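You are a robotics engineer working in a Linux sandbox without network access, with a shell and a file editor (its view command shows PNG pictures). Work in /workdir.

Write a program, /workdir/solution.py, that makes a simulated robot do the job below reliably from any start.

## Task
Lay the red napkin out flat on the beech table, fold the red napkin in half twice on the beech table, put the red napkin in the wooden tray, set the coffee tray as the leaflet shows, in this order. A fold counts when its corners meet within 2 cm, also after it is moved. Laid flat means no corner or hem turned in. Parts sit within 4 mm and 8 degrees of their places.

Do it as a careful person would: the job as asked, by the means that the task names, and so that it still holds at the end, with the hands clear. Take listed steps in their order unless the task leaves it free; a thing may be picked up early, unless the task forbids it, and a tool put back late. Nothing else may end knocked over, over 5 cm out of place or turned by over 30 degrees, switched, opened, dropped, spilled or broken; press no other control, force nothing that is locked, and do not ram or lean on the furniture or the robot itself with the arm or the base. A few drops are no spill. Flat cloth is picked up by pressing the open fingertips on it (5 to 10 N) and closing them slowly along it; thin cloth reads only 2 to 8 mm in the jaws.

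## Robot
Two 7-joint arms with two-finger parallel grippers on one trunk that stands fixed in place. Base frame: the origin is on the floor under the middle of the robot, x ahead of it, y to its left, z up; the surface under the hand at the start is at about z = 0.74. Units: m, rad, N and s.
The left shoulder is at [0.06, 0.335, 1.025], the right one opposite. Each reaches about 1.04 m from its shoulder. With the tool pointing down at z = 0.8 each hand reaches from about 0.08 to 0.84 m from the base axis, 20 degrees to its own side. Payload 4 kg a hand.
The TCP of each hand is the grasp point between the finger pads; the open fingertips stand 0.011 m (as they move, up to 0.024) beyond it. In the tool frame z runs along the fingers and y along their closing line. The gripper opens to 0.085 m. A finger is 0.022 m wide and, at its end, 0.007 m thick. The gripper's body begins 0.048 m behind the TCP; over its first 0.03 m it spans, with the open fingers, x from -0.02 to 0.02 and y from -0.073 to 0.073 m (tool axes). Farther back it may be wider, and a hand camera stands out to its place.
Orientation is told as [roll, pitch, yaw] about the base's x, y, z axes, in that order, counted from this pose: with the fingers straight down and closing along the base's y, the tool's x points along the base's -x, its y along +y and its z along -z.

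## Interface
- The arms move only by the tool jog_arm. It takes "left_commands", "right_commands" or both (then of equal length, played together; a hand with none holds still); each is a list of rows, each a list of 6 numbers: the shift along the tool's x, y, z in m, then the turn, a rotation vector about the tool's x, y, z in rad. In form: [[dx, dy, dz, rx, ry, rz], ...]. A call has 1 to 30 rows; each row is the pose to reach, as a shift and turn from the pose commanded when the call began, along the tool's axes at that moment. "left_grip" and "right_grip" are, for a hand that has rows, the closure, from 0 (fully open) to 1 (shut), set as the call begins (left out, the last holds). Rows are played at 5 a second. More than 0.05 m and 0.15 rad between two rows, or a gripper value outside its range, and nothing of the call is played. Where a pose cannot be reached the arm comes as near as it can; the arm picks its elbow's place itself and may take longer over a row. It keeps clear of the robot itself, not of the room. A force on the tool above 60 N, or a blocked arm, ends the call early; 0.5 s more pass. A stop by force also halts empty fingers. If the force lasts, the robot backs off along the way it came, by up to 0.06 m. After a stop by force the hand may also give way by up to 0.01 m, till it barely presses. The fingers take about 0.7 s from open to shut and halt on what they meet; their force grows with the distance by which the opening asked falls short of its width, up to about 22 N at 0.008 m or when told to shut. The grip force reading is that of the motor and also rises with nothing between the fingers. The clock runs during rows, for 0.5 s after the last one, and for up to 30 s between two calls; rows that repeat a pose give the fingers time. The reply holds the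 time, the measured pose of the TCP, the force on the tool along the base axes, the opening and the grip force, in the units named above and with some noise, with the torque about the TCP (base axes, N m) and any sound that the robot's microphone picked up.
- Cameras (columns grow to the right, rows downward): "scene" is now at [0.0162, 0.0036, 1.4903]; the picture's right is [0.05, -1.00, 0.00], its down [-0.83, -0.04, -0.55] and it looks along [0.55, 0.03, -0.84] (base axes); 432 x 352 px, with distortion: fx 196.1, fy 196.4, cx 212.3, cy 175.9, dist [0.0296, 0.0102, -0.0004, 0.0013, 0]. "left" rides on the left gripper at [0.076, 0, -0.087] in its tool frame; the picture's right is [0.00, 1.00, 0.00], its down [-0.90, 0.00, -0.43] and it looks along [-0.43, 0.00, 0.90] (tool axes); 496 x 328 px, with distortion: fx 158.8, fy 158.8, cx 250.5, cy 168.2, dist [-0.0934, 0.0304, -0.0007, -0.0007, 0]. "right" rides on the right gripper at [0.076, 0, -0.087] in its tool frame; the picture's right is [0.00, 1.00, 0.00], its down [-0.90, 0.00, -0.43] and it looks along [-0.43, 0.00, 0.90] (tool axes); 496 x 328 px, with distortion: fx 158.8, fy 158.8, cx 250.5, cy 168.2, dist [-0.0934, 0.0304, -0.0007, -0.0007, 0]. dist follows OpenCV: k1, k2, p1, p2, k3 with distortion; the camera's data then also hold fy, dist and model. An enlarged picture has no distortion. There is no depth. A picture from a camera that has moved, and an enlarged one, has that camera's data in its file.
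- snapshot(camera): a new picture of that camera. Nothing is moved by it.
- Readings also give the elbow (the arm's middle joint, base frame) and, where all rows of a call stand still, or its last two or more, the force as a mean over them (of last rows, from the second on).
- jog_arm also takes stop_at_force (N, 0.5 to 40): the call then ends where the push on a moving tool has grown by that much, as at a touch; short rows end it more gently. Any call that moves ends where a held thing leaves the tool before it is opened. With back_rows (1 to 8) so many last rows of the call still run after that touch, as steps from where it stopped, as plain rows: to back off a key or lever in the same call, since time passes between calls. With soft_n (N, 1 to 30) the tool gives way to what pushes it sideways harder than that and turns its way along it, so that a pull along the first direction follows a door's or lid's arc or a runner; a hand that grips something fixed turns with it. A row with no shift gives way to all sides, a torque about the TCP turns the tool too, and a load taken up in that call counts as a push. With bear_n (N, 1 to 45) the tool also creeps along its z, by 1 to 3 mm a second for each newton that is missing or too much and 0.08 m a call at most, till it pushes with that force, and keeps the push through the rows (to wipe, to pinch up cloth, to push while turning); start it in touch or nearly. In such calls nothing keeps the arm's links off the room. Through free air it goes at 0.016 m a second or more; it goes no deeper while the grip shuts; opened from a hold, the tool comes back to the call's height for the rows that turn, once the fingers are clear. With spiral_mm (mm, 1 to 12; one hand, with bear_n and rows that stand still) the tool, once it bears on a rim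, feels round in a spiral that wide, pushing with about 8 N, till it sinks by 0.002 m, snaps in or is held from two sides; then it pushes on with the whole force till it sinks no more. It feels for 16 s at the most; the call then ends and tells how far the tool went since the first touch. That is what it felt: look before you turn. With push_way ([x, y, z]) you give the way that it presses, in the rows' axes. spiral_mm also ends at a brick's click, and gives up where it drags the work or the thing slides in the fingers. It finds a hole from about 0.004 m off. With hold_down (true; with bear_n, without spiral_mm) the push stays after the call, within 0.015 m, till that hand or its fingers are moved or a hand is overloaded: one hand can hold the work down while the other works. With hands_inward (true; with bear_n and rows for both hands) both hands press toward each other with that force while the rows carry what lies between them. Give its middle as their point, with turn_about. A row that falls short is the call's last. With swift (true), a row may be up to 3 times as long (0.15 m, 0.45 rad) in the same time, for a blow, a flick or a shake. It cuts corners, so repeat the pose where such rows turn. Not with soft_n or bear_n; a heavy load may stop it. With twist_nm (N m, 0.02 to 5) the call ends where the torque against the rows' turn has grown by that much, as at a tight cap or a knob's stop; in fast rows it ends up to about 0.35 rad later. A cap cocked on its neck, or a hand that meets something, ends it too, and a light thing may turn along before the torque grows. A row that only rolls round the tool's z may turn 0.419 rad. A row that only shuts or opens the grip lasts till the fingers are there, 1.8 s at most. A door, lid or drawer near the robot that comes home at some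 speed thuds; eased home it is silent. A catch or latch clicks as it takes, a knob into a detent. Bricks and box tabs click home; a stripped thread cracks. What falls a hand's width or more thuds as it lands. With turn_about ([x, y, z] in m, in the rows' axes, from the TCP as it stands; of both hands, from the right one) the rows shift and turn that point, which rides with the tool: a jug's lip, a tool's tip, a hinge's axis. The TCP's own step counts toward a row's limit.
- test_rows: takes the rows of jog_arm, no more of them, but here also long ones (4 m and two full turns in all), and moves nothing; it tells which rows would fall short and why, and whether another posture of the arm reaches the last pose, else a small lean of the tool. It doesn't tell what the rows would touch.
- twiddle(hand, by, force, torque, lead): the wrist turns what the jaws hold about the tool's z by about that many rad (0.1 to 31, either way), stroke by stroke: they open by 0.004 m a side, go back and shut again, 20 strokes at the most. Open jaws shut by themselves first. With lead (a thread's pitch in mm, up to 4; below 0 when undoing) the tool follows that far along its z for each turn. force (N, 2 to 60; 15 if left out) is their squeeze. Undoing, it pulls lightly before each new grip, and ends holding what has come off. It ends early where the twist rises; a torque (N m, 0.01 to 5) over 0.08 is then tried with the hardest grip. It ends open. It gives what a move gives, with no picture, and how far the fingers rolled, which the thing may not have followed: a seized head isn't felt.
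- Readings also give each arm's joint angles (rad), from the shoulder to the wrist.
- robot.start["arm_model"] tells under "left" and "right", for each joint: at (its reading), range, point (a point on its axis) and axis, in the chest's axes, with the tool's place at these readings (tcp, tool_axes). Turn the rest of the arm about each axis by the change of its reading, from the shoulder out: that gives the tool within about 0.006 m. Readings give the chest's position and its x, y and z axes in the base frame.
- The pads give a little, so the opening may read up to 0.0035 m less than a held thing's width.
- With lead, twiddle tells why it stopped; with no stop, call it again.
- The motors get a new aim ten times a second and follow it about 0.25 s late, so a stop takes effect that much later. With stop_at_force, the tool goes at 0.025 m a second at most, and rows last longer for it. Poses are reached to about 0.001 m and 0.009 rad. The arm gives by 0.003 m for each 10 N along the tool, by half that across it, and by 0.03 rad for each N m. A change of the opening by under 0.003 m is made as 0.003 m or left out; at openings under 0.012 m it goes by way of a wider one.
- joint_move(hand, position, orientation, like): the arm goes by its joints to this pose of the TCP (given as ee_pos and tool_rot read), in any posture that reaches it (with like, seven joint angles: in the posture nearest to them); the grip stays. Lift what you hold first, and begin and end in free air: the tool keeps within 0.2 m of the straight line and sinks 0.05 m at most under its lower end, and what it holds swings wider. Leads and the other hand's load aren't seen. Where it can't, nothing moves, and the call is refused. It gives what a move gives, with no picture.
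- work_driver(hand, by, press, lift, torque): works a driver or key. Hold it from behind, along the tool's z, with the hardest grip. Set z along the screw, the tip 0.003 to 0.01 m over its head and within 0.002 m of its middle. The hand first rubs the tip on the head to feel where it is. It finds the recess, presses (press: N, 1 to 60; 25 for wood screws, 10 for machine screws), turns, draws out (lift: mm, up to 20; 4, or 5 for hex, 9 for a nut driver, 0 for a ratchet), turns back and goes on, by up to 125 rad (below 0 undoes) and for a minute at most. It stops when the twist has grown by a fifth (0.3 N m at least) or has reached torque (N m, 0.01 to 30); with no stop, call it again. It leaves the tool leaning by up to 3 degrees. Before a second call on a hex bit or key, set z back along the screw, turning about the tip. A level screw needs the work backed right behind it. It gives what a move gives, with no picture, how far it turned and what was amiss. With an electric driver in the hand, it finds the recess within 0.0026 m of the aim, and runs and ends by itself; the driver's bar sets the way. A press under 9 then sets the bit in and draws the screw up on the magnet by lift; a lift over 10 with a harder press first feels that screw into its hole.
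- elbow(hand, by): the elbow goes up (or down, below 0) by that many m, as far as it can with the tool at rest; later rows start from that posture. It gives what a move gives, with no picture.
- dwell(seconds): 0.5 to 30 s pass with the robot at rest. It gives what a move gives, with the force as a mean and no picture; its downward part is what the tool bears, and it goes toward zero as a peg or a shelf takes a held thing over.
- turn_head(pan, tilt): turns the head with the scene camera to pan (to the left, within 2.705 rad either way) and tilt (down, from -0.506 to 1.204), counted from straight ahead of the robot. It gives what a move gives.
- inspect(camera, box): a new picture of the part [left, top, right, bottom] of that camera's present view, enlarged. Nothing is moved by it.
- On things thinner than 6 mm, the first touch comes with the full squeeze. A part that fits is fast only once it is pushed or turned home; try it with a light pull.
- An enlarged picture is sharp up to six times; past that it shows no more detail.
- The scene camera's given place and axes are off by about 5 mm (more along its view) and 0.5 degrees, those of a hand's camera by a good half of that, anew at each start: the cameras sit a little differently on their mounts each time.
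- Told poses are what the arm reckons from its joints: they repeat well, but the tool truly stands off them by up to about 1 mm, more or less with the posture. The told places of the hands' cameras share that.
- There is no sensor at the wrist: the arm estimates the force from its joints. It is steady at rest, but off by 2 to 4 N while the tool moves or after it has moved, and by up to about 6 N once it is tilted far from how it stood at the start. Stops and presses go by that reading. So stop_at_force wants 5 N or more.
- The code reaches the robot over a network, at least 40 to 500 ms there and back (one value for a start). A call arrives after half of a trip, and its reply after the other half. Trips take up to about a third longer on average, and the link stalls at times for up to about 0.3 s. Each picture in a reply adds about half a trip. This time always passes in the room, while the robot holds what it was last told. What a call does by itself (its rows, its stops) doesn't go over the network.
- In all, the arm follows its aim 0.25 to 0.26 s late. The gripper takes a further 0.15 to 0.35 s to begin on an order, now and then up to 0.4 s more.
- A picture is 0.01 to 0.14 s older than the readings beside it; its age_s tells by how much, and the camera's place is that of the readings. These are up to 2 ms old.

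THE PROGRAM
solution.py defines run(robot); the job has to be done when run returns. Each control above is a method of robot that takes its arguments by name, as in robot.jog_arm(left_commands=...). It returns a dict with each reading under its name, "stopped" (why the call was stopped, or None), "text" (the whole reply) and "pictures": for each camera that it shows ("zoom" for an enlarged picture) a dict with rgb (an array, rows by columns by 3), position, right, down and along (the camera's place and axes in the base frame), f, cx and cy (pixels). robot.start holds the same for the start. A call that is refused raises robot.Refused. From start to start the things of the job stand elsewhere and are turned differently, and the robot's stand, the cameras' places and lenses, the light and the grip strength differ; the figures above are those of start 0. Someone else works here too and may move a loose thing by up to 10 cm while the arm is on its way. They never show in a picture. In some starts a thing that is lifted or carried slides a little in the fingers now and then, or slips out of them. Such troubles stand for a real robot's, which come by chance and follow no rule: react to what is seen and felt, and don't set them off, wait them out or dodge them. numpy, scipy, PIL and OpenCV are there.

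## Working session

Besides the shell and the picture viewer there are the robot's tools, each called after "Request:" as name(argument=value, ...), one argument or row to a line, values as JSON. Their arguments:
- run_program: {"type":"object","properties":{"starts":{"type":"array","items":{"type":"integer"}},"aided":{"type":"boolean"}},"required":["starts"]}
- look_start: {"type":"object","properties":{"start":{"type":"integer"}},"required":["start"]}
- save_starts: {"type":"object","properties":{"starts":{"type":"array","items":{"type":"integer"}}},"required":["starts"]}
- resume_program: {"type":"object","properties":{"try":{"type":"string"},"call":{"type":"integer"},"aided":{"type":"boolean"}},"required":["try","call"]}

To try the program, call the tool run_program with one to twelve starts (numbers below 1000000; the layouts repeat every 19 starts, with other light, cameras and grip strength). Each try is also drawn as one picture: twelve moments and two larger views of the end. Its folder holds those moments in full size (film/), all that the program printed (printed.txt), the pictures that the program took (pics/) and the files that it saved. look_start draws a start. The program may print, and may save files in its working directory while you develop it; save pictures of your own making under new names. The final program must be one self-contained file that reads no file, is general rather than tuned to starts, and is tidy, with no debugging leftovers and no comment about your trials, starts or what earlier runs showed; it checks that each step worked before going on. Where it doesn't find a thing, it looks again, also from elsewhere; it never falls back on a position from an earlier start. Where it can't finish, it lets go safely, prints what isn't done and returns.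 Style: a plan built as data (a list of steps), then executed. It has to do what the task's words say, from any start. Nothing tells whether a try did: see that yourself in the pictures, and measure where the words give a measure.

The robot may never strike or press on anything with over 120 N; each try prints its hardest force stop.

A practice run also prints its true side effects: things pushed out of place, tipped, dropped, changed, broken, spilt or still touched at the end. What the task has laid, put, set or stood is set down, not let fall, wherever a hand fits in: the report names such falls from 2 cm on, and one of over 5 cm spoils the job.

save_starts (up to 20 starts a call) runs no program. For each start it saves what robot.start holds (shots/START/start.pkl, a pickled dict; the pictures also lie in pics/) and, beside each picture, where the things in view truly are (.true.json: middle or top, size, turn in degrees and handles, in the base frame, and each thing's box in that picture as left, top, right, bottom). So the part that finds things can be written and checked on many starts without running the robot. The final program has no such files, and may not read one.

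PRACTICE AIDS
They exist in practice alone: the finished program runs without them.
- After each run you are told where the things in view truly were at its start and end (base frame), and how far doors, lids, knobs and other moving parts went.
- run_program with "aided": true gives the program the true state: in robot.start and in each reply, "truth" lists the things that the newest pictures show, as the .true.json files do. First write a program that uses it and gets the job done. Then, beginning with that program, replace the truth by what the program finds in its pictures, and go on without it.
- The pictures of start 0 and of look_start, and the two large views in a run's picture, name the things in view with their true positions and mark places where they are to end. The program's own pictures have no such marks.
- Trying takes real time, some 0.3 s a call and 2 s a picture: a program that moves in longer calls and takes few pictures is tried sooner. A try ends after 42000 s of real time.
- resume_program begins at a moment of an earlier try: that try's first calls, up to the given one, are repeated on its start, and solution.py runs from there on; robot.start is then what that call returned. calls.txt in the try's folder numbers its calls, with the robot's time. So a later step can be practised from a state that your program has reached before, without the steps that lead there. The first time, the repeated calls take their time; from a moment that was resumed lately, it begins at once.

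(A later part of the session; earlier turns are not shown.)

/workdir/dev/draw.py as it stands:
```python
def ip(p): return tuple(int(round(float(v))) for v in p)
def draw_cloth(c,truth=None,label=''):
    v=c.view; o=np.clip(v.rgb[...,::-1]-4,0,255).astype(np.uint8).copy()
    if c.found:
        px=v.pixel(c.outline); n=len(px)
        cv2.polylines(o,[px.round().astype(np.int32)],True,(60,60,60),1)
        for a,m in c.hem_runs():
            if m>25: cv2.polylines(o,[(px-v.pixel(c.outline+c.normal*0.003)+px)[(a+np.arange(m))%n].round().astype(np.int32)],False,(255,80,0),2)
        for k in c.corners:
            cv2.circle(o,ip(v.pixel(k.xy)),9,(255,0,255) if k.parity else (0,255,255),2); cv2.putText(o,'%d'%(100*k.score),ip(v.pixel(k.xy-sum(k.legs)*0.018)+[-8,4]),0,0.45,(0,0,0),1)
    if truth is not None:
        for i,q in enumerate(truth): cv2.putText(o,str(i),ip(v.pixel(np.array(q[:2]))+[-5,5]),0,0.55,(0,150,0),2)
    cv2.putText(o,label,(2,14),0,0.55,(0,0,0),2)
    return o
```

```bash
cd /workdir; cat src/55_coffee.py
```

```text
# ---------------------------------------------------------------- finding the coffee things

PART_TRAYS = ("crockery tray", "coffee tray")
SEATS = {"cup": ("saucer", 0.005), "lid": ("dish", 0.0215)}   # what these stand on, and how high above its foot

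# The radii and heights of upright cylinders that cover each part, however it is turned.
HULLS = {"saucer": [(0.046, 0.020)], "cup": [(0.0285, 0.055), (0.046, 0.050)], "tumbler": [(0.025, 0.072)],
         "dish": [(0.027, 0.027)], "lid": [(0.0275, 0.018), (0.018, 0.028), (0.007, 0.046)],
         "bottle": [(0.015, 0.060), (0.008, 0.080)]}
CUP_HANDLE = (0.037, 0.0, 0.050)


def hand_points(gap):
    """Points on the outside of the fingers, the hand's body and its camera, in the tool's axes."""
    finger = ((0, 0), (0.008, 0), (0.008, 0.015), (0.011, 0.03), (0.022, 0.04), (0.031, 0.05), (0.033, 0.075))
    return np.array([(x, sense * (gap / 2 + out), fingertip(gap) - back)
                     for out, back in finger for sense in (1, -1) for x in (-0.012, 0, 0.012)]
                    + [(x, sense * y, z) for x in (-0.02, 0, 0.02) for sense in (1, -1)
                       for y, z in ((0.053 + gap / 5, -0.043), (0.07, -0.06), (0.07, -0.09))]
                    + [(x, y, -0.065) for x in (-0.03, 0.03, 0.065, 0.10) for y in (-0.025, 0, 0.025)]
                    + [(x, y, z) for x in (-0.045, 0.045) for y in (-0.045, 0.045) for z in (-0.12, -0.2)])


def obstacles(job, name):
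    """Cylinders that cover the other parts, as rows of x, y, top and radius."""
    return [(*part.place((0, 0, height)), radius)
            for part in job.parts.values() if part.name != name for radius, height in HULLS[part.name]]


def strain(job, tool, outline, posts):
    """How ill a pose suits the right arm: not at all if it is within reach and the outline clears these cylinders."""
    reach = wrist_reach("right", tool)
    points = tool[:3] + outline @ axes_of(tool).T
    xy, z = points[:, :2], points[:, 2]
    things = job.room.things
    room = np.min([things["leaflet"].outside_by(xy) + 0.3 * (z - TABLE_Z) - 0.01, z - TABLE_Z + 0.008]
                  + [np.maximum(np.abs(things[tray].outside_by(xy)), z - FLOOR_Z) for tray in PART_TRAYS]
                  + [np.maximum(length(xy - (x, y)) - radius, z - top) for x, y, top, radius in posts])
    beyond = max(WRIST_NEAREST + 0.005 - reach, reach - 0.68, 0.28 - length(wrist_of(tool)[:2]), 0)
    return (beyond / 0.015) ** 2 + (max(0.015 - room, 0) / 0.012) ** 2 + 3 * (not yaw_allowed("right", tool))


def stand_over(job, xy, z, facing=None):
    """Hold the right hand's camera nearly over this place, at a yaw that suits the arm and lets it see this heading."""
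    rig = job.rig
    now = rig.aim["right"]

    def cost(tool):
        near_leaflet = job.room.things["leaflet"].outside_by(hand_discs(tool)[:2]).min()
        blind = facing is not None and abs(wrap(tool[5] - facing)) > 1.5
        return (50 * max(wrist_reach("right", tool) - 0.66, 0) + 3 * (not yaw_allowed("right", tool)) + blind
                + 30 * max(0.03 - near_leaflet, 0) + 0.1 * abs(tool[5] - now[5]))

    tool = min((pose(xy + 0.05 * unit(yaw), z, yaw) for yaw in np.radians(np.arange(-300, 1, 30))), key=cost)
    rig.dash({"right": [shifted(now, max(0.90 - now[2], 0)), leaned_into_reach("right", tool)]}, {"right": FULL_GAP})


def floor_under(job, name, xy):
    """The height of a part's foot if it stands here."""
    base, rise = SEATS.get(name, (None, 0))
    if base in job.parts and length(job.parts[base].foot[:2] - xy) < 0.015:
        return job.parts[base].foot[2] + rise
    on_tray = min(job.room.things[tray].outside_by(xy) for tray in PART_TRAYS) < 0.005
    return FLOOR_Z if on_tray else TABLE_Z


def view_over(job, xy):
    """A view down on this place, with the parts that are set left out."""
    stand_over(job, xy, 0.98)
    view = View(job.rig.snapshot("right"), 0.8)
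    for name in job.parts_set:
        view.blank(job.parts[name].bounds(0.002))
    return view


def look_over(job, xy):
    """Note where the parts that are not yet set stand about this place. Returns those that show."""
    view, feet = view_over(job, xy), at_height(xy + lattice(np.eye(2) * 0.003, 60), FLOOR_Z)
    found = parts_in(view, feet, set(SHAPES) - set(job.parts_set))
    for name, part in found.items():
        part.axes = upright(job.parts[name].turn if name in job.parts else job.room.things["crockery tray"].yaw)
    job.parts.update(found)
    return found


def close_view(job, part, margin=0.015):
    return View(job.rig.enlarge("right", part.bounds(margin)), 1.2)


def two_close_views(job, part):
    rig = job.rig
    stand_over(job, part.middle[:2], 0.91)
    first = close_view(job, part, 0.025)
    rig.dash({"right": shifted(rig.aim["right"], xy=-0.07 * unit(rig.aim["right"][5]))})
    return [first, close_view(job, part, 0.025)]


def look_for_fallen(job, name, xy):
    """The part's pose if it lies on its side about this place, else None."""
    middles = at_height(xy + lattice(np.eye(2) * 0.004, 38), FLOOR_Z + FALLEN[name].radius)
    view = view_over(job, xy)
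    parts_in(view, middles - (0, 0, FALLEN[name].radius), set(SHAPES) - {name, *job.parts_set})
    rough = fallen_part_in(view, middles, name)
    part = rough.fitted_freely(two_close_views(job, rough))
    return part if part.fallen and part.score > part.shape.least else None


def look_closely(job, rough):
    """The part's exact pose, from two pictures taken near where it is thought to stand, or None."""
    name, views = rough.name, two_close_views(job, rough)
    foot = at_height(rough.foot[:2], floor_under(job, name, rough.foot[:2]))
    part = Part(name, foot, upright(rough.turn)).fitted(views, 0.012)
    leaning = part.fitted(views, 0.001, free=5)
    if leaning.tilt > np.radians(5) and leaning.score > part.score + 0.03:
        part = leaning
    if part.score < part.shape.least:
        return None
    if part.shape.period and name != "bottle":
        part = part.with_marks_found(views) or part
    job.parts[name] = part
    return part


def read_label(job, bottle):
    """The bottle, turned as its label shows when it is looked at from one side after another."""
    for aside in (0.0, np.pi / 2, -np.pi / 2, np.pi):
        facing = bottle.turn + np.pi / 2 + aside
        stand_over(job, bottle.foot[:2] - 0.1 * unit(facing), 0.88, facing)
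        views = [close_view(job, bottle)]
        seen = bottle.fitted(views, 0.003).with_marks_found(views)
        if seen:
            job.parts["bottle"] = Part("bottle", bottle.foot, seen.axes, bottle.score)
            return job.parts["bottle"]
    return None


def find_part(job, name):
    """Look for a part on the crockery tray, then where it was last, then all round; first standing, then fallen."""
    crockery, tray = (job.room.things[tray].centre for tray in PART_TRAYS)
    likely = [crockery, job.parts[name].middle[:2]] if name in job.parts else [crockery]
    around = [centre + (0, aside) for centre in (crockery, tray) for aside in (0.18, -0.18)]
    for places in (likely, [tray, crockery + (0.12, 0), *around]):
        for xy in places:
            found = look_over(job, xy)
            part = look_closely(job, found[name]) if name in found else None
            if part and name == "bottle":
                part = read_label(job, part)
            if part:
                return part
        for xy in places[::-1] if name in FALLEN else ():
            part = look_for_fallen(job, name, xy)
            if part:
                return part
    raise StepFailed(f"the {name} is not to be seen")


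def move_coffee_tray(job, tray):
    """Note a new pose of the copper tray, and so of the parts on it."""
    old, job.room.things["coffee tray"] = job.room.things["coffee tray"], tray
    for part in map(job.parts.get, job.parts_set):
        part.foot[:2], part.axes = tray.place(old.local(part.foot[:2])), upright(tray.yaw - old.yaw) @ part.axes


def track_coffee_tray(job):
    """Bring the copper tray's place up to date if its rim shows elsewhere. Tells whether it shows at all."""
    things = job.room.things
    tray, score = tray_in(View(job.rig.snapshot("right"), 0.8), things["coffee tray"], 0.11)
    if score > 0.55 and length(tray.corners() - things["coffee tray"].corners()).max() > 0.012:
        move_coffee_tray(job, tray)
    return score > 0.55


def rings_in(picture, tray):
    """The rings that show, each as its place on the tray and its pixel."""
    found = [(local, ring_in(picture, tray.place(local), radius, 0.014)) for local, radius in RINGS.values()]
    return [(local, picture.project(at_height(xy, FLOOR_Z))) for local, xy in found if xy is not None]


def gauge_camera(job):
    """See the copper tray's rings from three sides. That tells where the tray is and how the right camera sits."""
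    rig, things = job.rig, job.room.things
    job.park()
    for _ in range(4):
        sightings = []
        for yaw in (-np.pi / 2, -np.pi, -0.3):
            rig.dash({"right": pose(things["coffee tray"].centre + 0.04 * unit(yaw), 0.93, yaw)})
            track_coffee_tray(job)
            tray = things["coffee tray"]
            picture = rig.enlarge("right", at_height(tray.corners(), FLOOR_Z))
            if len(rings_in(picture, tray)) < 3 <= len(rings_in(picture, Box(tray.centre, tray.yaw + np.pi, tray.size))):
                tray.yaw += np.pi
            sightings += [(picture, *ring) for ring in rings_in(picture, tray)]

        def misfit(guess):
            box = Box(guess[:2], guess[2], tray.size)
            off = [picture.corrected(guess[3:]).project(at_height(box.place(local), FLOOR_Z)) - pixel
                   for picture, local, pixel in sightings]
            return np.concatenate([np.ravel(off) / 0.4, guess[3:6] / 0.003, guess[6:] / 0.005])

        if len(sightings) >= 7:
            fit = least_squares(misfit, [*tray.centre, tray.yaw, *np.zeros(6)], x_scale=0.001, loss="soft_l1", f_scale=2)
            scatter = np.percentile(np.abs(fit.fun[:-6]), 75)
            if scatter < 5:
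                things["coffee tray"] = Box(fit.x[:2], fit.x[2], tray.size)
                rig.camera_error["right"] += fit.x[3:]
                if scatter < 2.3 and length(fit.x[3:6]) < 0.005:
                    return
    raise StepFailed("the rings on the coffee tray are not to be seen")


# ---------------------------------------------------------------- setting the coffee tray

# For each part: its width in the jaws, the opening to come with, the radius and the height of the point to take it
# by, how far the tool leans outward there, and into how many ways to grip it a full turn is divided.
HOLDS = {"saucer": (0.003, 0.014, 0.0456, 0.0203, 0.56, 48), "cup": (0.057, 0.073, 0.0, 0.040, 0.0, 48),
         "tumbler": (0.048, 0.064, 0.0, 0.055, 0.0, 10), "dish": (0.054, 0.067, 0.0, 0.022, 0.0, 48),
         "lid": (0.0124, 0.030, 0.0, 0.040, 0.0, 24), "bottle": (0.030, 0.042, 0.0, 0.047, 0.0, 48)}
FINGER_OVERLAP = 0.010   # how far the fingertips go past that point


class Grip:
    """A way to hold a part: the tool's pose in the part's own axes."""

    def __init__(self, name, yaw, pitch):
        self.width, self.opening, radius, height, lean, _ = HOLDS[name]
        self.yaw, self.pitch = yaw, pitch
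        straight = axes_of(pose((0, 0), 0, yaw, roll=-lean))
        self.axes = straight @ Rotation.from_rotvec((0, pitch, 0)).as_matrix()
        self.position = (at_height(radius * unit(yaw + np.pi / 2), height)
                         + (FINGER_OVERLAP - fingertip(self.width)) * self.axes[:, 2])
        self.way_out = -straight[:, 2] * (SHAPES[name].height - height + FINGER_OVERLAP + 0.015)

    def tool(self, part, clear=False):
        """The tool's pose on the part, or just clear of it."""
        tool = pose_from(part.place(self.position + clear * self.way_out), part.axes @ self.axes, 0.0)
        middle = middle_yaw("right", wrist_of(tool))
        tool[5] = middle + wrap(tool[5] - middle)
        return tool

    def held(self, name, tool):
        """The part's pose while the tool holds it."""
        axes = axes_of(tool) @ self.axes.T
        return Part(name, tool[:3] - axes @ self.position, axes)

    def holds(self, gap):
        return gap > max(self.width - 0.008, 0.0007)


class CrossGrip(Grip):
    """A way to hold a fallen part: across its middle, with the tool aslant, so that it can also hold it upright."""

    def __init__(self, name, yaw, pitch):
        super().__init__(name, yaw, pitch)
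        self.opening = min(self.width + 0.024, FULL_GAP)
        self.position = (0, 0, min(HOLDS[name][3], 0.04)) + (0.005 - fingertip(self.width)) * self.axes[:, 2]
        self.way_out = -0.055 * self.axes[:, 2]


def place_of(job, name):
    """The pose that the leaflet gives a part."""
    tray = job.room.things["coffee tray"]
    if name in SEATS:
        base, rise = SEATS[name]
        return Part(name, job.parts[base].place((0, 0, rise)), upright(tray.yaw))
    return Part(name, at_height(tray.place(RINGS[name][0]), FLOOR_Z), upright(tray.yaw))


def choose_grip(job, part, goal):
    """The grip that suits both places best, and how much a plain round part is to be turned from its old lie."""
    _, opening, _, _, lean, ways = HOLDS[part.name]
    yaws, outline = 2 * np.pi * np.arange(ways) / ways, hand_points(opening)
    twists = wrap(yaws[None, :] - yaws[:, None])
    posts = {where: obstacles(job, part.name) + [(*where.place(CUP_HANDLE), 0.009)] * (part.name == "cup")
             for where in (part, goal)}
    options = []
    for pitch in [0.0] if lean else np.linspace(-0.3, 0.3, 7):
        grips = [Grip(part.name, yaw, pitch) for yaw in yaws]
        here, there = (np.array([strain(job, grip.tool(where), outline, posts[where]) for grip in grips])
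                       for where in (part, goal))
        costs = here[:, None] + there + (100 if part.shape.period else 1) * np.abs(twists) + 0.5 * abs(pitch)
        costs += 0.02 * np.abs([grip.tool(part)[5] + 1.0 for grip in grips])[:, None]
        first, last = np.unravel_index(np.argmin(costs), costs.shape)
        options.append((costs[first, last], grips[first], twists[first, last]))
    return min(options, key=lambda option: option[0])[1:]


def pick_up(job, part, grip):
    """Close the jaws on the part, if it is still there. Tells whether they hold it."""
    rig, clear = job.rig, grip.tool(part, clear=True)
    rig.dash({"right": shifted(clear, max(0.90 - clear[2], 0.0))}, {"right": grip.opening})
    rig.move({"right": clear}, speed=0.15, rest=1)
    seen = part.fitted([close_view(job, part)], 0.008)
    if seen.score < 0.6 * part.shape.least or length(seen.foot - part.foot) > 0.004:
        return False
    if rig.move({"right": grip.tool(part)}, speed=0.025, rest=1, stop_at_force=8):
        rig.stay(["right"], gap=max(grip.width - 0.012, 0.0), rows=3)
        if grip.holds(rig.gap("right")) and rig.gap("right") < grip.width + 0.006:
            return True
        rig.stay(["right"], gap=grip.opening)
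    rig.move({"right": clear}, speed=0.08)
    return False


def carry(job, part, grip, places):
    """Carry the part over these tool places, as low as is safe. Tells whether it is still held."""
    rig, start, posts = job.rig, job.rig.aim["right"], obstacles(job, part.name)
    load = Part(part.name, (0, 0, 0), np.eye(3)).bounds(0.016 if part.name == "cup" else 0.0)
    outline = np.concatenate([hand_points(grip.width), (load - grip.position) @ grip.axes])

    def route(z):
        return [shifted(tool, z - tool[2]) for tool in (start, *places)]

    def worst(z):
        return max(strain(job, tool, outline, posts)
                   for first, last in itertools.pairwise(route(z)) for tool in np.linspace(first, last, 12))

    lowest = max(tool[2] for tool in places) + 0.03
    height = min(lowest + np.arange(0, 0.1, 0.01), key=lambda z: worst(z) + z)
    rig.move({"right": route(height)[:1]}, speed=0.08)
    if grip.holds(rig.gap("right")):
        rig.move({"right": route(height)[1:2]}, speed=0.15, spin=0.6, rest=1)
    job.parts[part.name] = grip.held(part.name, rig.aim["right"])
    return grip.holds(rig.gap("right"))


def sight_place(job, name):
    """Look at the ring or the part that this part is to stand on. Tells whether it is where it was thought."""
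    rig, tray, goal = job.rig, job.room.things["coffee tray"], place_of(job, name)
    if name in SEATS:
        base = job.parts[SEATS[name][0]]
        seen = base.fitted([close_view(job, base)], 0.010)
        xy = seen.foot[:2] if seen.score > 0.6 * base.shape.least else None
    else:
        xy = ring_in(rig.enlarge("right", goal.bounds(0.015)), goal.foot[:2], RINGS[name][1], 0.014)
    if xy is None:
        return False
    shift = xy - goal.foot[:2]
    if length(shift) > 0.002:
        move_coffee_tray(job, Box(tray.centre + shift, tray.yaw, tray.size))
    return True


def set_down(job, name, grip, tool):
    """Lower the held part till it stands, with the tool at about this pose, and let go. Tells whether it got there."""
    rig = job.rig
    above = shifted(tool, max(rig.aim["right"][2] - tool[2], 0.03))
    rig.move({"right": [above, shifted(tool, 0.03)]}, speed=0.12, rest=1)
    if rig.move({"right": shifted(tool, 0.005)}, speed=0.025, stop_at_force=6):
        rig.move({"right": shifted(tool, -0.001)}, speed=0.008, rest=1, stop_at_force=6)
    if rig.aim["right"][2] > tool[2] + 0.003 and grip.holds(rig.gap("right")) and "force" not in (rig.reply["stopped"] or ""):
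        rig.move({"right": above}, speed=0.08, rest=1)
        return False
    job.parts[name] = grip.held(name, rig.aim["right"])
    rig.stay(["right"], gap=grip.opening, rows=2)
    clear = grip.tool(job.parts[name], clear=True)
    if not rig.move({"right": clear}, speed=0.06):
        rig.move({"right": clear}, speed=0.06)
    return True


def put_down(job, part, grip, twist):
    """Carry the part to its place and stand it there. Where that fails, stand it back where it was."""
    rig = job.rig

    def goal():
        place = place_of(job, part.name)
        return grip.tool(Part(part.name, place.foot, place.axes @ upright(twist)))

    for _ in range(4):
        if not carry(job, part, grip, [shifted(goal(), xy=0.055 * unit(goal()[5])), goal()]):
            return
        sighted = sight_place(job, part.name)
        if sighted and set_down(job, part.name, grip, goal()):
            return
        rig.move({"right": shifted(rig.aim["right"], 0.06)}, speed=0.12, rest=1)
        if sighted:
            rig.repose("right", shifted(grip.tool(part), 0.16))
        else:
            track_coffee_tray(job)
    if carry(job, part, grip, [grip.tool(part)]) and not set_down(job, part.name, grip, grip.tool(part)):
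        raise StepFailed(f"the {part.name} could not be set down")


def stand_up(job, part):
    """Turn a fallen part upright and stand it on a free place beside the crockery tray or on it."""
    room, name, posts = job.room, part.name, obstacles(job, part.name)
    crockery = room.things["crockery tray"]
    places = crockery.centre + lattice(np.eye(2) * 0.04, 6)
    off_rim = crockery.outside_by(places)
    places = places[room.on_table(places, 0.06) & (room.clearance(places, but="crockery tray") > 0.06)
                    & (np.abs(off_rim) > 0.04) & (off_rim < 0.085)
                    & np.all([length(places - (x, y)) > radius + 0.055 for x, y, _, radius in posts], axis=0)]
    goals = [Part(name, at_height(xy, floor_under(job, name, xy) - 0.002), upright(turn))
             for xy in places for turn in np.radians(np.arange(0, 360, 30))]

    def cost(grip, where):
        tool = grip.tool(where)
        toward_robot = -axes_of(tool)[:2, 2] @ direction(tool[:2] - (0.06, -0.335))
        return (strain(job, tool, hand_points(grip.opening), posts) + 8 * max(toward_robot - 0.6, 0) + tool[4] ** 2
                + 4 * max(-3.8 - tool[5], 0))

    grips = [CrossGrip(name, yaw, sense * pitch) for yaw in (0, np.pi) for sense in (1, -1)
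             for pitch in np.linspace(0.3, 1.3, 6)]
    grips = sorted(grips, key=lambda grip: cost(grip, part))[:5]
    options = [(here + cost(grip, goal) + 0.3 * abs(grip.tool(goal)[5] - yaw) + 2 * length(goal.foot - part.foot), grip, goal)
               for grip in grips for here, yaw in [(cost(grip, part), grip.tool(part)[5])] for goal in goals]
    _, grip, goal = min(options, key=lambda option: option[0] + job.chance.normal(0, 0.2))
    job.parts[name] = part
    if pick_up(job, part, grip) and carry(job, part, grip, [grip.tool(goal)]):
        if not set_down(job, name, grip, grip.tool(goal)):
            raise StepFailed(f"the {name} could not be set down")
    job.rig.move({"right": shifted(job.rig.aim["right"], 0.08)})


def sits_at(part, goal, slack=1.0):
    """Whether a part stands at its place, with room to spare for the camera's error."""
    turn = wrap(part.turn - goal.turn, part.shape.period) if part.shape.period else 0.0
    return (length(part.foot - goal.foot) < 0.0025 * slack and abs(turn) < np.radians(5) * slack
            and part.tilt < np.radians(5) * slack)


def set_part(job, name):
    """Bring one part to its place on the coffee tray, and see that it stands there."""
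    part = None
    for attempt in range(8):
        if job.rig.wound_up("right"):
            job.park(["right"])
        part = part or find_part(job, name)
        if part.fallen:
            stand_up(job, part)
            part = None
            continue
        grip, twist = choose_grip(job, part, place_of(job, name))
        if pick_up(job, part, grip):
            put_down(job, part, grip, twist)
        part = look_closely(job, job.parts[name])
        if part and sits_at(part, place_of(job, name), 1.0 + 0.08 * attempt):
            job.parts_set.append(name)
            return
    raise StepFailed(f"the {name} would not stand at its place")
```

```bash
cd /workdir; cat dev/zq.py; cat dev/ly.py; cat dev/t.py; cat dev/wrap.py
```

```text
"""zq.py run cols px start:tag ... : close top views of the folded napkin with its true corners"""
import sys; exec(open('/workdir/dev/t.py').read())
def looks(run,s):
    d=f'/workdir/runs/{run}_start{s}'; pm=picmap(d); out={}; L=open(d+'/log.txt').read().split('\n')
    for i,l in enumerate(L):
        if l.startswith(('LOOK','INTO')):
            w=l.split(); t=L[i+1].split(); im=cv2.imread(d+'/top_%s.png'%w[1])
            out[w[1]]=(pm[int(w[3])],eval(t[4]) if t and t[0]=='TRUE' else None,t[2] if t else '',w[0]=='INTO')
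    return out
def where(P,z):
    c=P.position[:2]+P.axes[2,:2]*(z-P.position[2])/P.axes[2,2]; v=TopView(P,c-0.4,c+0.4,0.002,z)
    m=(v.red>0.85)&(v.yellow<0.3)&v.seen; m=ndimage.binary_opening(m,np.ones((2,2))); l,n=ndimage.label(ndimage.binary_dilation(m,iterations=8))
    k=np.argmax(np.bincount(l[m])); return v.xy[m&(l==k)].mean(0)
if __name__=='__main__':
    run,cols,px=sys.argv[1],int(sys.argv[2]),int(sys.argv[3]); ims=[]; R=float(os.environ.get('R',0.115))
    for a in sys.argv[4:]:
        s,tag=a.split(':'); f,C,op,tray=looks(run,s)[tag]; P=loadpic(f); z=0.747 if tray else 0.742; c=where(P,z)
        v=TopView(P,c-R,c+R,2*R/px,z); o=np.clip(v.rgb[...,::-1]-4,0,255).astype(np.uint8).copy()
        for i,q in enumerate(C or []):
            p=ip(v.pixel(np.array(q[:2]))); cv2.circle(o,p,2,[(0,200,0),(255,0,0),(0,0,0),(0,255,255)][i],-1)
        cv2.putText(o,a+' z'+','.join('%d'%(1000*q[2]-740) for q in C or []),(2,12),0,0.45,(0,0,0),1); ims.append(o)
    grid(ims,cols)
"""per-layer corner offsets (along the way, toward the near side, up) from the bottom layer's corner"""
import sys; exec(open('/workdir/dev/t.py').read())
exec(open('/workdir/dev/zq.py').read().split("if __name__")[0].split('read())',1)[1])
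for d in sorted(glob.glob('/workdir/runs/%s_*'%sys.argv[1])):
    s=d.split('start')[1]
    if sys.argv[2:] and s not in sys.argv[2:]: continue
    order=None; last=None
    for tag,(f,C,op,tray) in looks(sys.argv[1],s).items():
        if C is None: continue
        C=np.array(C); m=max(length((p-q)[:2]) for p,q in itertools.combinations(C,2))
        if float(op)>0.9:
            c=C[:,:2]-C[:,:2].mean(0); order=[int(np.argmax(c@v)) for v in((1,-1),(-1,-1),(-1,1),(1,1))]
        elif order and m<0.065 and (last is None or np.abs(C-last).max()>0.002):
            P=loadpic(f); z=0.747 if tray else 0.742; c=where(P,z); v=TopView(P,c-0.13,c+0.13,0.001,z)
            K=Cloth.__new__(Cloth); K.view=v; K.redness=cloth_tones(v)[0]; K.mask=length(v.xy-c)<0.06
            w=float(K.weave_at(c[None])[0]); dg=heading(C[:,:2].mean(0)-c)+np.pi/4; w=dg+wrap(w-dg,np.pi/2)
            D=C[order]-C[order[0]]; D[:,:2]=turned(D[:,:2],-w)*(1,-1); last=C
            print(s,tag,'tray ' if tray else 'table',*['%3d %3d %3d |'%tuple((1000*q).round()) for q in D[1:]],'max',int(1000*m),'3d',int(1000*max(length(p-q) for p,q in itertools.combinations(C,2))),'head %.0f'%np.degrees(w))
import sys,json,glob,pickle,os,importlib.util,time
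import numpy as np,cv2
def build(*parts):
    ns={}
    exec(compile(''.join(open(f).read() for f in sorted(glob.glob('/workdir/src/*.py'))),'sol','exec'),ns); return ns
globals().update(build())
def loadpic(path):
    p=json.load(open(path[:-4]+'.json')); p['rgb']=cv2.imread(path)[:,:,::-1].copy(); return Picture(p)
def grid(ims,cols,out='/tmp/m0.png',scale=1):
    H=max(i.shape[0] for i in ims);W=max(i.shape[1] for i in ims); rows=(len(ims)+cols-1)//cols
    M=np.zeros((rows*H,cols*W,3),np.uint8)
    for k,i in enumerate(ims):
        r,c=divmod(k,cols); M[r*H:r*H+i.shape[0],c*W:c*W+i.shape[1]]=i
    if scale!=1: M=cv2.resize(M,None,fx=scale,fy=scale,interpolation=cv2.INTER_AREA)
    cv2.imwrite(out,M)
exec(open('/workdir/dev/draw.py').read())
def picmap(d):
    """log call number -> picture file"""
    ns=[int(l.split()[0][1:]) for l in open(d+'/log.txt') if l.startswith('#') and l.split()[1] in('snapshot','inspect')]
    fs=[f for f in sorted(glob.glob(d+'/pics/*.png')) if not f.split('/')[-1].startswith('000')]
    return dict(zip(ns,fs[-len(ns):] if len(fs)>len(ns) else fs))


# ================================================================ development harness
import time as _time, pickle as _pickle, traceback as _tb
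_LOG=open('log.txt','a')
import builtins as _b
def log(*a): _b.print(' '.join(map(str,a)).replace(', ',',').replace('-0.0,','0,').replace('0.0,','0,').replace('[0.','[.').replace(',0.',',.').replace('-0.','-.'),file=_LOG,flush=True)
def r3(v,n=3): return np.round(np.asarray(v,float),n).tolist()
TRUTH={}
class Spy:
    def __init__(s,robot):
        s.r=robot; s.Refused=robot.Refused; s.n=0; s.start=robot.start; s.note(s.start)
        if 'left_ee_pos' not in s.start: s.start=s.dwell(seconds=0.5)
    def note(s,o):
        for t in (o.get('truth') or []): TRUTH[t['name']]=t
    def __getattr__(s,name):
        f=getattr(s.r,name)
        def call(**k):
            t=_time.time(); o=f(**k); s.n+=1; s.note(o)
            if name in('snapshot','inspect'): log('#%d'%s.n,name,k.get('camera')); return o
            hs=[h for h in HANDS if h+'_commands' in k or k.get('hand')==h]
            opts={a:b for a,b in k.items() if not a.endswith('commands') and a not in('like',)}
            log('#%d'%s.n,name[:4],len(k.get(hs[0]+'_commands',[])) if hs else '',{a:(round(b,2) if isinstance(b,float) else b) for a,b in opts.items()},'t',o.get('time'),o.get('stopped') or '',
                *['%s %s %s F%s gap %s q%s'%(h[0].upper(),r3(o[h+'_ee_pos']),r3(o[h+'_tool_rot'],2),r3(o[h+'_contact_force'],0),o[h+'_finger_gap'],r3(o[h+'_joint angles'],1)) for h in hs if h+'_ee_pos' in o])
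            ex=[l for l in o['text'].split('\n') if l and not l.startswith(('left_','right_','time','chest','head','left joints','right joints'))]
            if ex: log('    ',ex)
            return o
        return call
def ip(p): return tuple(int(round(float(v))) for v in p)
_PIC=[0]; _LAST={}; LIMIT=[1e9]
class TimeUp(Exception): pass
def save_cloth(c,tag,pinches=()):
    n=TRUTH.get('red napkin'); o=draw_cloth(c,n and n['own_corners'],'%s %s'%(tag,n['lies_open'] if n else ''))
    for h,p in pinches:
        col=(0,255,0) if h=='left' else (255,255,0); a=unit(p.ridge); b=unit(p.ridge+np.pi/2)*p.opening/2
        for sg in(1,-1): cv2.line(o,ip(c.view.pixel(p.spot+sg*b-0.011*a)),ip(c.view.pixel(p.spot+sg*b+0.011*a)),col,3)
    cv2.imwrite('top_%s.png'%tag,o)
def apart():
    C=np.array(TRUTH['red napkin']['own_corners']); return sorted(int(1000*length(a[:2]-b[:2])) for a,b in itertools.combinations(C,2))
def truth(tag):
    n=TRUTH.get('red napkin')
    if n: log('TRUE',tag,n['lies_open'],n['top_z'],n['own_corners'],apart())
def _describe(job,c,word):
    log(word,_LAST['tag'],'call',job.rig.robot.n,'t',job.rig.reply['time'],'area %.3f hem %.2f'%(c.area/NAPKIN**2,c.hem.mean()),'sides',r3(c.sides()),'bulge %.3f'%c.bulge(),'blunt',(1000*c.blunted()).round().astype(int).tolist(),'corners',[(r3(k.xy),round(k.score,2),k.parity) for k in c.corners])
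    truth(_LAST['tag']); save_cloth(c,_LAST['tag'])
_look=look_at_napkin
def look_at_napkin(job):
    c=_look(job); _PIC[0]+=1; _LAST['tag']='%02d'%_PIC[0]
    _describe(job,c,'LOOK')
    if job.rig.reply['time']>LIMIT[0] or job.misses>7: raise TimeUp()
    return c
_approach=approach
def approach(job,cloth,pinches,least=0.65):
    log('TAKE',{h:(('corner' if getattr(p,'corner',None) else 'hem' if getattr(p,'hems',None) else 'fold'),r3(p.spot),round(np.degrees(p.ridge)),round(p.opening,3)) for h,p in pinches.items()})
    save_cloth(cloth,_LAST['tag'],pinches.items()); before={h:p.spot.copy() for h,p in pinches.items()}
    o=_approach(job,cloth,pinches,least); log('NEAR',o,{h:r3(1000*(p.spot-before[h]),1) for h,p in pinches.items()}); return o
_shift_to=Cloth.shift_to
def shift_to(self,other,xy):
    o=_shift_to(self,other,xy); log('  like %.2f'%o[1]); return o
Cloth.shift_to=shift_to
_plan=plan_spread
def _say(s,t): log('PLAN n',len(s.holds),'by_hem',s.by_hem,'way',s.way,'turn %.2f span %.3f widest %.3f cost %.2f cpu %.1f'%(s.turn,s.span,s.widest,s.cost,_time.process_time()-t),'OVER'*s.turn_over); return s
def plan_spread(job,cloth,last_hem,one_handed):
    t=_time.process_time(); return _say(_plan(job,cloth,last_hem,one_handed),t)
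_over=plan_turning_over
def plan_turning_over(job,cloth):
    t=_time.process_time(); return _say(_over(job,cloth),t)
_into=look_into_tray
def look_into_tray(job):
    c=_into(job); _PIC[0]+=1; _LAST['tag']='%02d'%_PIC[0]
    if c.found: _describe(job,c,'INTO')
    return c
_shortfall=shortfall
def shortfall(a,b):
    o=_shortfall(a,b); log('SHORT',r3(1000*o,1)); return o
_home=draw_page_home
def draw_page_home(job,*a):
    o=_home(job,*a); log('HEM',r3(a[0]),r3(o)); truth('page'); return o
PEEK=[0]
```

```bash
cd /workdir; cat dev/fe3.py; cat dev/draw.py; ls runs | tail -30; ls runs/040_start20 runs/040_start20/pics | head -120
```

```text
exec(open('/workdir/dev/t.py').read())
rows=[]
def scenes():
    for d in sorted(glob.glob('/workdir/runs/*')):
        fs=[f for f in sorted(glob.glob(d+'/pics/*_scene.png'))]
        if fs and d.split('/')[-1][:3] in('040','033','032','016','015','007','005','004'): yield int(d.split('start')[1]),d[-12:],fs[1] if len(fs)>1 else fs[0]
    for d in sorted(glob.glob('/workdir/shots/*')):
        yield int(d.split('/')[-1]),d[-8:],d+'/pics/000_scene.png'
if __name__=='__main__':
  for s,name,f in scenes():
    T={t['name']:t for t in json.load(open('/workdir/shots/%d/pics/000_scene.true.json'%(s%19)))['things']}
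    tf=[v for k,v in T.items() if 'table' in k][0]; tf=(tf.get('centre') or tf.get('top'))[0]-0.395
    v=TopView(loadpic(f),(0.1,-0.8),(0.9,0.72),0.004,TABLE_Z); x,y=v.xy[...,0],v.xy[...,1]; r,ye,li=tones(v,(x>0.28)&(x<0.62)&(np.abs(y)<0.55)); near=(x[:,0]<0.33)
    c=np.dstack([r/0.06,ye/0.06,li/0.15])[near][:,np.abs(y[0])<0.55]
    ch=np.median(length(c[3:]-c[:-3]),axis=1); xs=x[near,0][3:]
    inner=ch[xs>tf+0.03].max(); peak=ch[np.abs(xs-tf)<0.025].max()
    rows.append((inner,peak,[xs[np.argmax(ch>t)]-tf for t in(2.0,2.3,2.6)],name))
  print('inner',np.sort([r[0] for r in rows])[-6:].round(2),'peak',np.sort([r[1] for r in rows])[:6].round(2),len(rows))
  E=1000*np.array([r[2] for r in rows]); print(E.mean(0),E.std(0),E.min(0),E.max(0))
def ip(p): return tuple(int(round(float(v))) for v in p)
def draw_cloth(c,truth=None,label=''):
    v=c.view; o=np.clip(v.rgb[...,::-1]-4,0,255).astype(np.uint8).copy()
    if c.found:
        px=v.pixel(c.outline); n=len(px)
        cv2.polylines(o,[px.round().astype(np.int32)],True,(60,60,60),1)
        for a,m in c.hem_runs():
            if m>25: cv2.polylines(o,[(px-v.pixel(c.outline+c.normal*0.003)+px)[(a+np.arange(m))%n].round().astype(np.int32)],False,(255,80,0),2)
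        for k in c.corners:
            cv2.circle(o,ip(v.pixel(k.xy)),9,(255,0,255) if k.parity else (0,255,255),2); cv2.putText(o,'%d'%(100*k.score),ip(v.pixel(k.xy-sum(k.legs)*0.018)+[-8,4]),0,0.45,(0,0,0),1)
    if truth is not None:
        for i,q in enumerate(truth): cv2.putText(o,str(i),ip(v.pixel(np.array(q[:2]))+[-5,5]),0,0.55,(0,150,0),2)
    cv2.putText(o,label,(2,14),0,0.55,(0,0,0),2)
    return o
033_start39
033_start40
033_start43
033_start44
033_start46
033_start47
033_start48
033_start50
033_start51
033_start53
033_start54
033_start55
034_start33
035_start33
036_start33
037_start33
038_start33
039_start33
040_start20
040_start24
040_start27
040_start29
040_start32
040_start35
040_start36
040_start38
040_start41
040_start42
040_start45
040_start49
runs/040_start20:
calls.txt
film
film.png
log.txt
pics
printed.txt
solution.py
top_01.png
top_02.png
top_03.png
top_04.png
top_05.png
top_06.png
top_07.png
top_08.png
top_09.png
top_10.png
top_11.png
top_12.png
top_13.png
top_14.png
top_15.png
top_16.png
top_17.png
top_18.png
top_19.png
top_20.png
top_21.png
top_22.png
top_23.png

runs/040_start20/pics:
000_left.json
000_left.png
000_right.json
000_right.png
000_scene.json
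000_scene.png
003_left.json
003_left.png
004_right.json
004_right.png
005_scene.json
005_scene.png
007_left.json
007_left.png
009_left.json
009_left.png
020_left.json
020_left.png
022_zoom.json
022_zoom.png
025_left.json
025_left.png
026_right.json
026_right.png
041_zoom.json
041_zoom.png
043_left.json
043_left.png
044_right.json
044_right.png
059_zoom.json
059_zoom.png
061_left.json
061_left.png
062_right.json
062_right.png
070_left.json
070_left.png
071_right.json
071_right.png
079_zoom.json
079_zoom.png
081_left.json
081_left.png
082_right.json
082_right.png
089_left.json
089_left.png
090_right.json
090_right.png
098_zoom.json
098_zoom.png
100_left.json
100_left.png
101_right.json
101_right.png
113_zoom.json
113_zoom.png
116_left.json
116_left.png
117_right.json
117_right.png
122_zoom.json
122_zoom.png
125_left.json
125_left.png
126_right.json
126_right.png
139_zoom.json
139_zoom.png
141_left.json
141_left.png
142_right.json
142_right.png
149_left.json
149_left.png
150_right.json
150_right.png
152_zoom.json
152_zoom.png
155_left.json
155_left.png
156_right.json
156_right.png
163_left.json
163_left.png
165_zoom.json
```

```bash
cd /workdir; python3 dev/zq.py 040 4 380 20:19 24:08 27:09 27:11 29:14 29:16 24:18 24:20 41:08 41:10 45:09 20:21; python3 dev/ly.py 040
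```

```text
20 19 table   1   1   1 |   2  -5   2 | -18   2  17 | max 20 3d 25 head -92
20 21 tray    2  -2   0 |   6 -23 -10 | -11 -23  -3 | max 25 3d 25 head -28
24 08 table   3   2   1 |   6  -2   7 | -15  -6  23 | max 21 3d 29 head -90
24 18 table  -1  -1   2 |  -2   3   7 |  -7   4   7 | max 8 3d 10 head -91
24 20 tray   -1  -3   5 |  -4  -5   6 | -17  -6   6 | max 18 3d 18 head -72
27 09 table   0  -4   1 | -14  -6  29 | -22  -1  25 | max 22 3d 33 head -92
27 11 tray   -3  -3   1 |   0 -10  12 | -15  -4  10 | max 16 3d 18 head -71
29 14 table   4   0   2 |   9 -10  -4 |  -8   3  17 | max 21 3d 29 head -91
29 16 tray    0  -1   2 |   5  -9   1 | -18   2  15 | max 24 3d 28 head -80
35 11 table   2   2   0 |  27  -7   9 | -29   3   6 | max 57 3d 57 head -97
41 08 table  -2  -1   2 |   2  -5   7 |  -7  -2   6 | max 9 3d 9 head -90
41 10 tray   -2  -4   1 |  -4 -14   7 | -13 -12   6 | max 17 3d 18 head -79
45 09 table   4  -1   0 |   6  -4   2 |   2  -1   7 | max 7 3d 7 head -89
45 11 tray    4   0   0 |   2  -5   2 |  -2   0   7 | max 6 3d 9 head -60
```

View /tmp/m0.png

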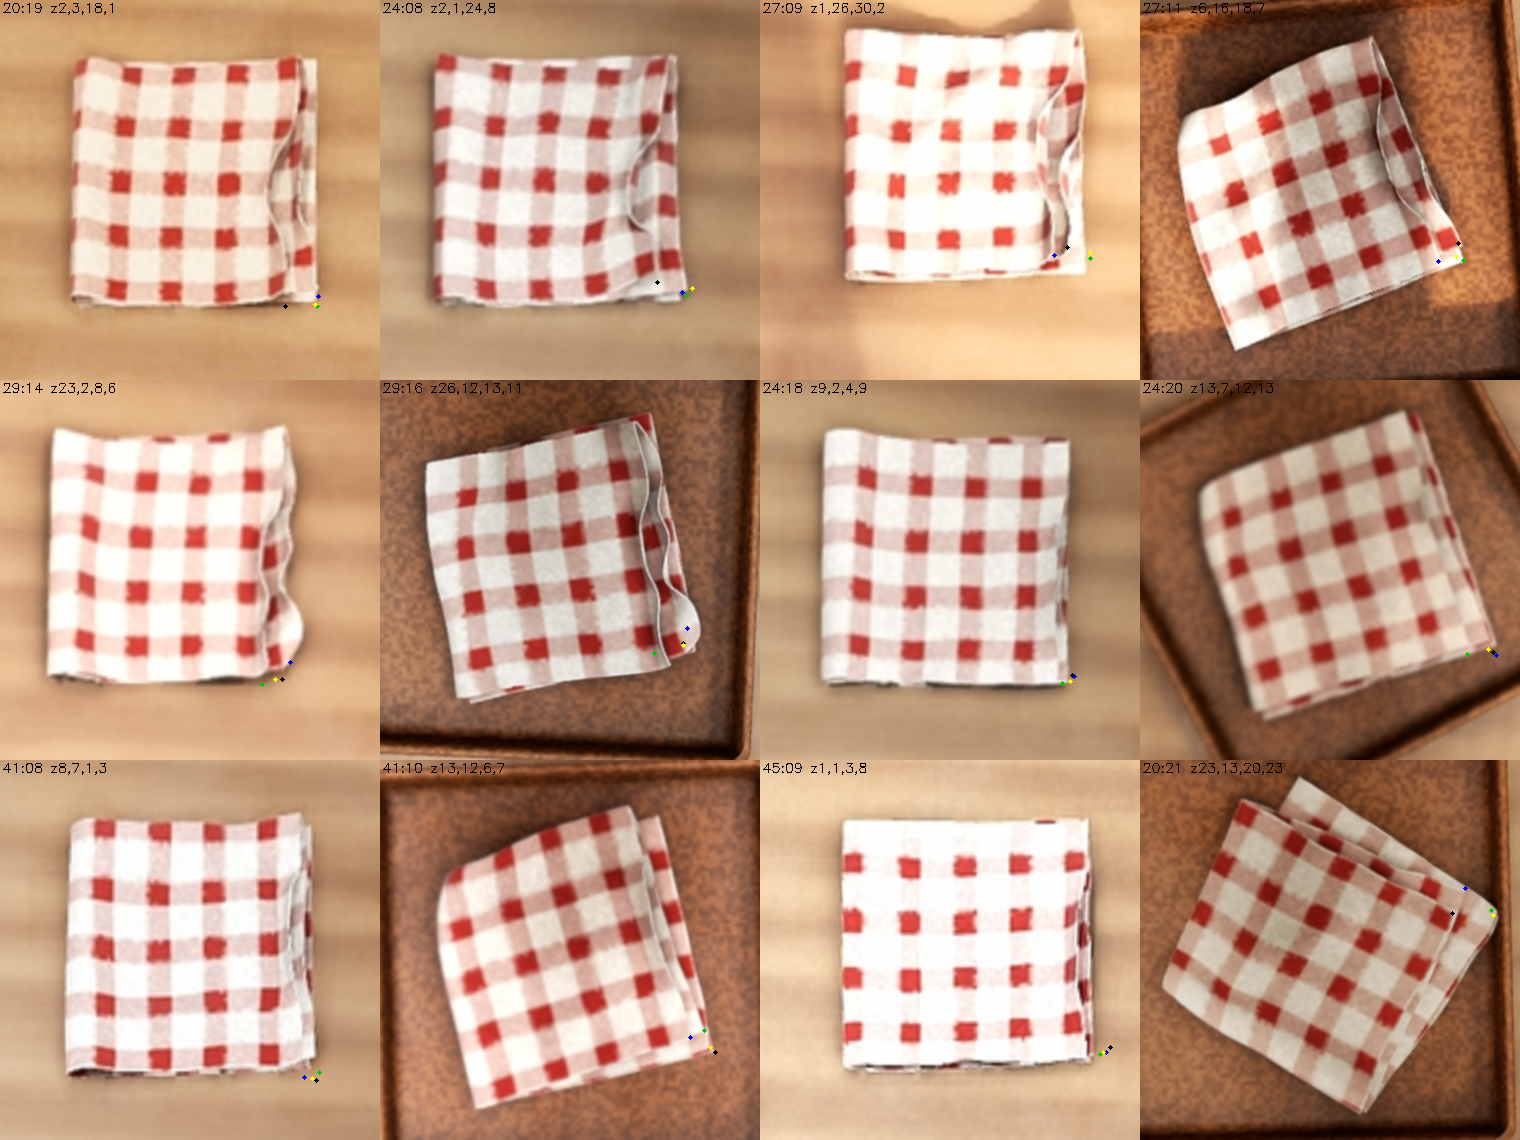

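```bash
cd /workdir; for r in 034 035 036 037 038 039; do echo == $r; cat runs/${r}_start33/printed.txt | head -20 | cut -c1-600; grep -c . runs/${r}_start33/calls.txt; done; ls -t dev | head -20
```

```text
== 034
rel25 [[285, -153, 1], [285, -155, 4], [291, -158, 7], [292, -149, 16]] gaps 0.0 50.5 9
fold_again ok [2, 6, 7, 9, 15, 16]
put_away ok [2, 2, 4, 5, 6, 8]
137
== 035
rel26 [[284, -155, 1], [284, -156, 3], [291, -162, 7], [286, -151, 14]] gaps 0.0 50.5 12
ironed29 [[284, -155, 1], [284, -156, 3], [291, -162, 6], [286, -151, 13]] gaps 0.0 0.0 12
fold_again ok [1, 4, 5, 9, 9, 12]
put_away ok [2, 5, 7, 14, 16, 18]
137
== 036
rel25 [[285, -148, 1], [285, -150, 2], [298, -165, 5], [294, -149, 8]] gaps 0.0 50.5 21
ironed28 [[285, -148, 1], [285, -150, 2], [298, -165, 3], [293, -149, 7]] gaps 0.0 0.0 21
rel29 [[285, -148, 1], [285, -150, 2], [298, -165, 3], [293, -149, 7]] gaps 0.0 0.0 21
ironed32 [[285, -148, 1], [285, -150, 2], [298, -165, 3], [293, -149, 7]] gaps 0.0 0.0 21
fold_again ok [2, 8, 8, 15, 19, 21]
rel55 [[296, 315, 7], [295, 316, 10], [304, 307, 14], [301, 335, 12]] gaps 47.9 0.0 28
ironed58 [[299, 323, 8], [298, 324, 10], [308, 317, 13], [305, 356, 11]] gaps 0.0 0.0 39
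the napkin does not lie folded in the wooden tray [1, 10, 12, 32, 33, 39]
147
== 037
A [[0, -1], [7, -7], [4, 5]] z [1, 3, 5, 14] gap 4.0 max 12
B [[-2, 8], [3, 1], [2, 15]] z [1, 2, 3, 6] gap 4.0 max 15
C [[2, 16], [5, 13], [7, 28]] z [7, 7, 10, 15] gap 4.0 max 28
D [[1, 16], [4, 12], [5, 27]] z [7, 7, 9, 13] gap 45.9 max 27
135
== 038
A [[-1, -1], [7, -7], [2, 3]] z [1, 3, 4, 12] gap 4.0 max 11
B [[1, -1], [10, 2], [-1, 5]] z [1, 3, 4, 11] gap 2.6 max 11
C [[1, -1], [8, 4], [-4, 6]] z [8, 10, 11, 17] gap 3.3 max 12
D [[1, -1], [8, 4], [-4, 7]] z [8, 10, 11, 17] gap 56.1 max 12
135
== 039
fold_again ok [2, 2, 4, 10, 12, 14] [[0.0, -2.0], [0.0, 2.0], [0.0, 13.0]]
the napkin does not lie folded in the wooden tray [1, 13, 13, 16, 21, 22] [[1.0, 0.0], [4.0, 13.0], [-12.0, 18.0]]
132
fe4.py
fe3.py
fe2.py
ly.py
fe.py
zq.py
wa.py
fl2.py
su.py
fl.py
rt.py
wrap.py
nn.py
cy2.py
pk.py
fv.py
x1.py
ex.sh
x2.py
pg.py
```

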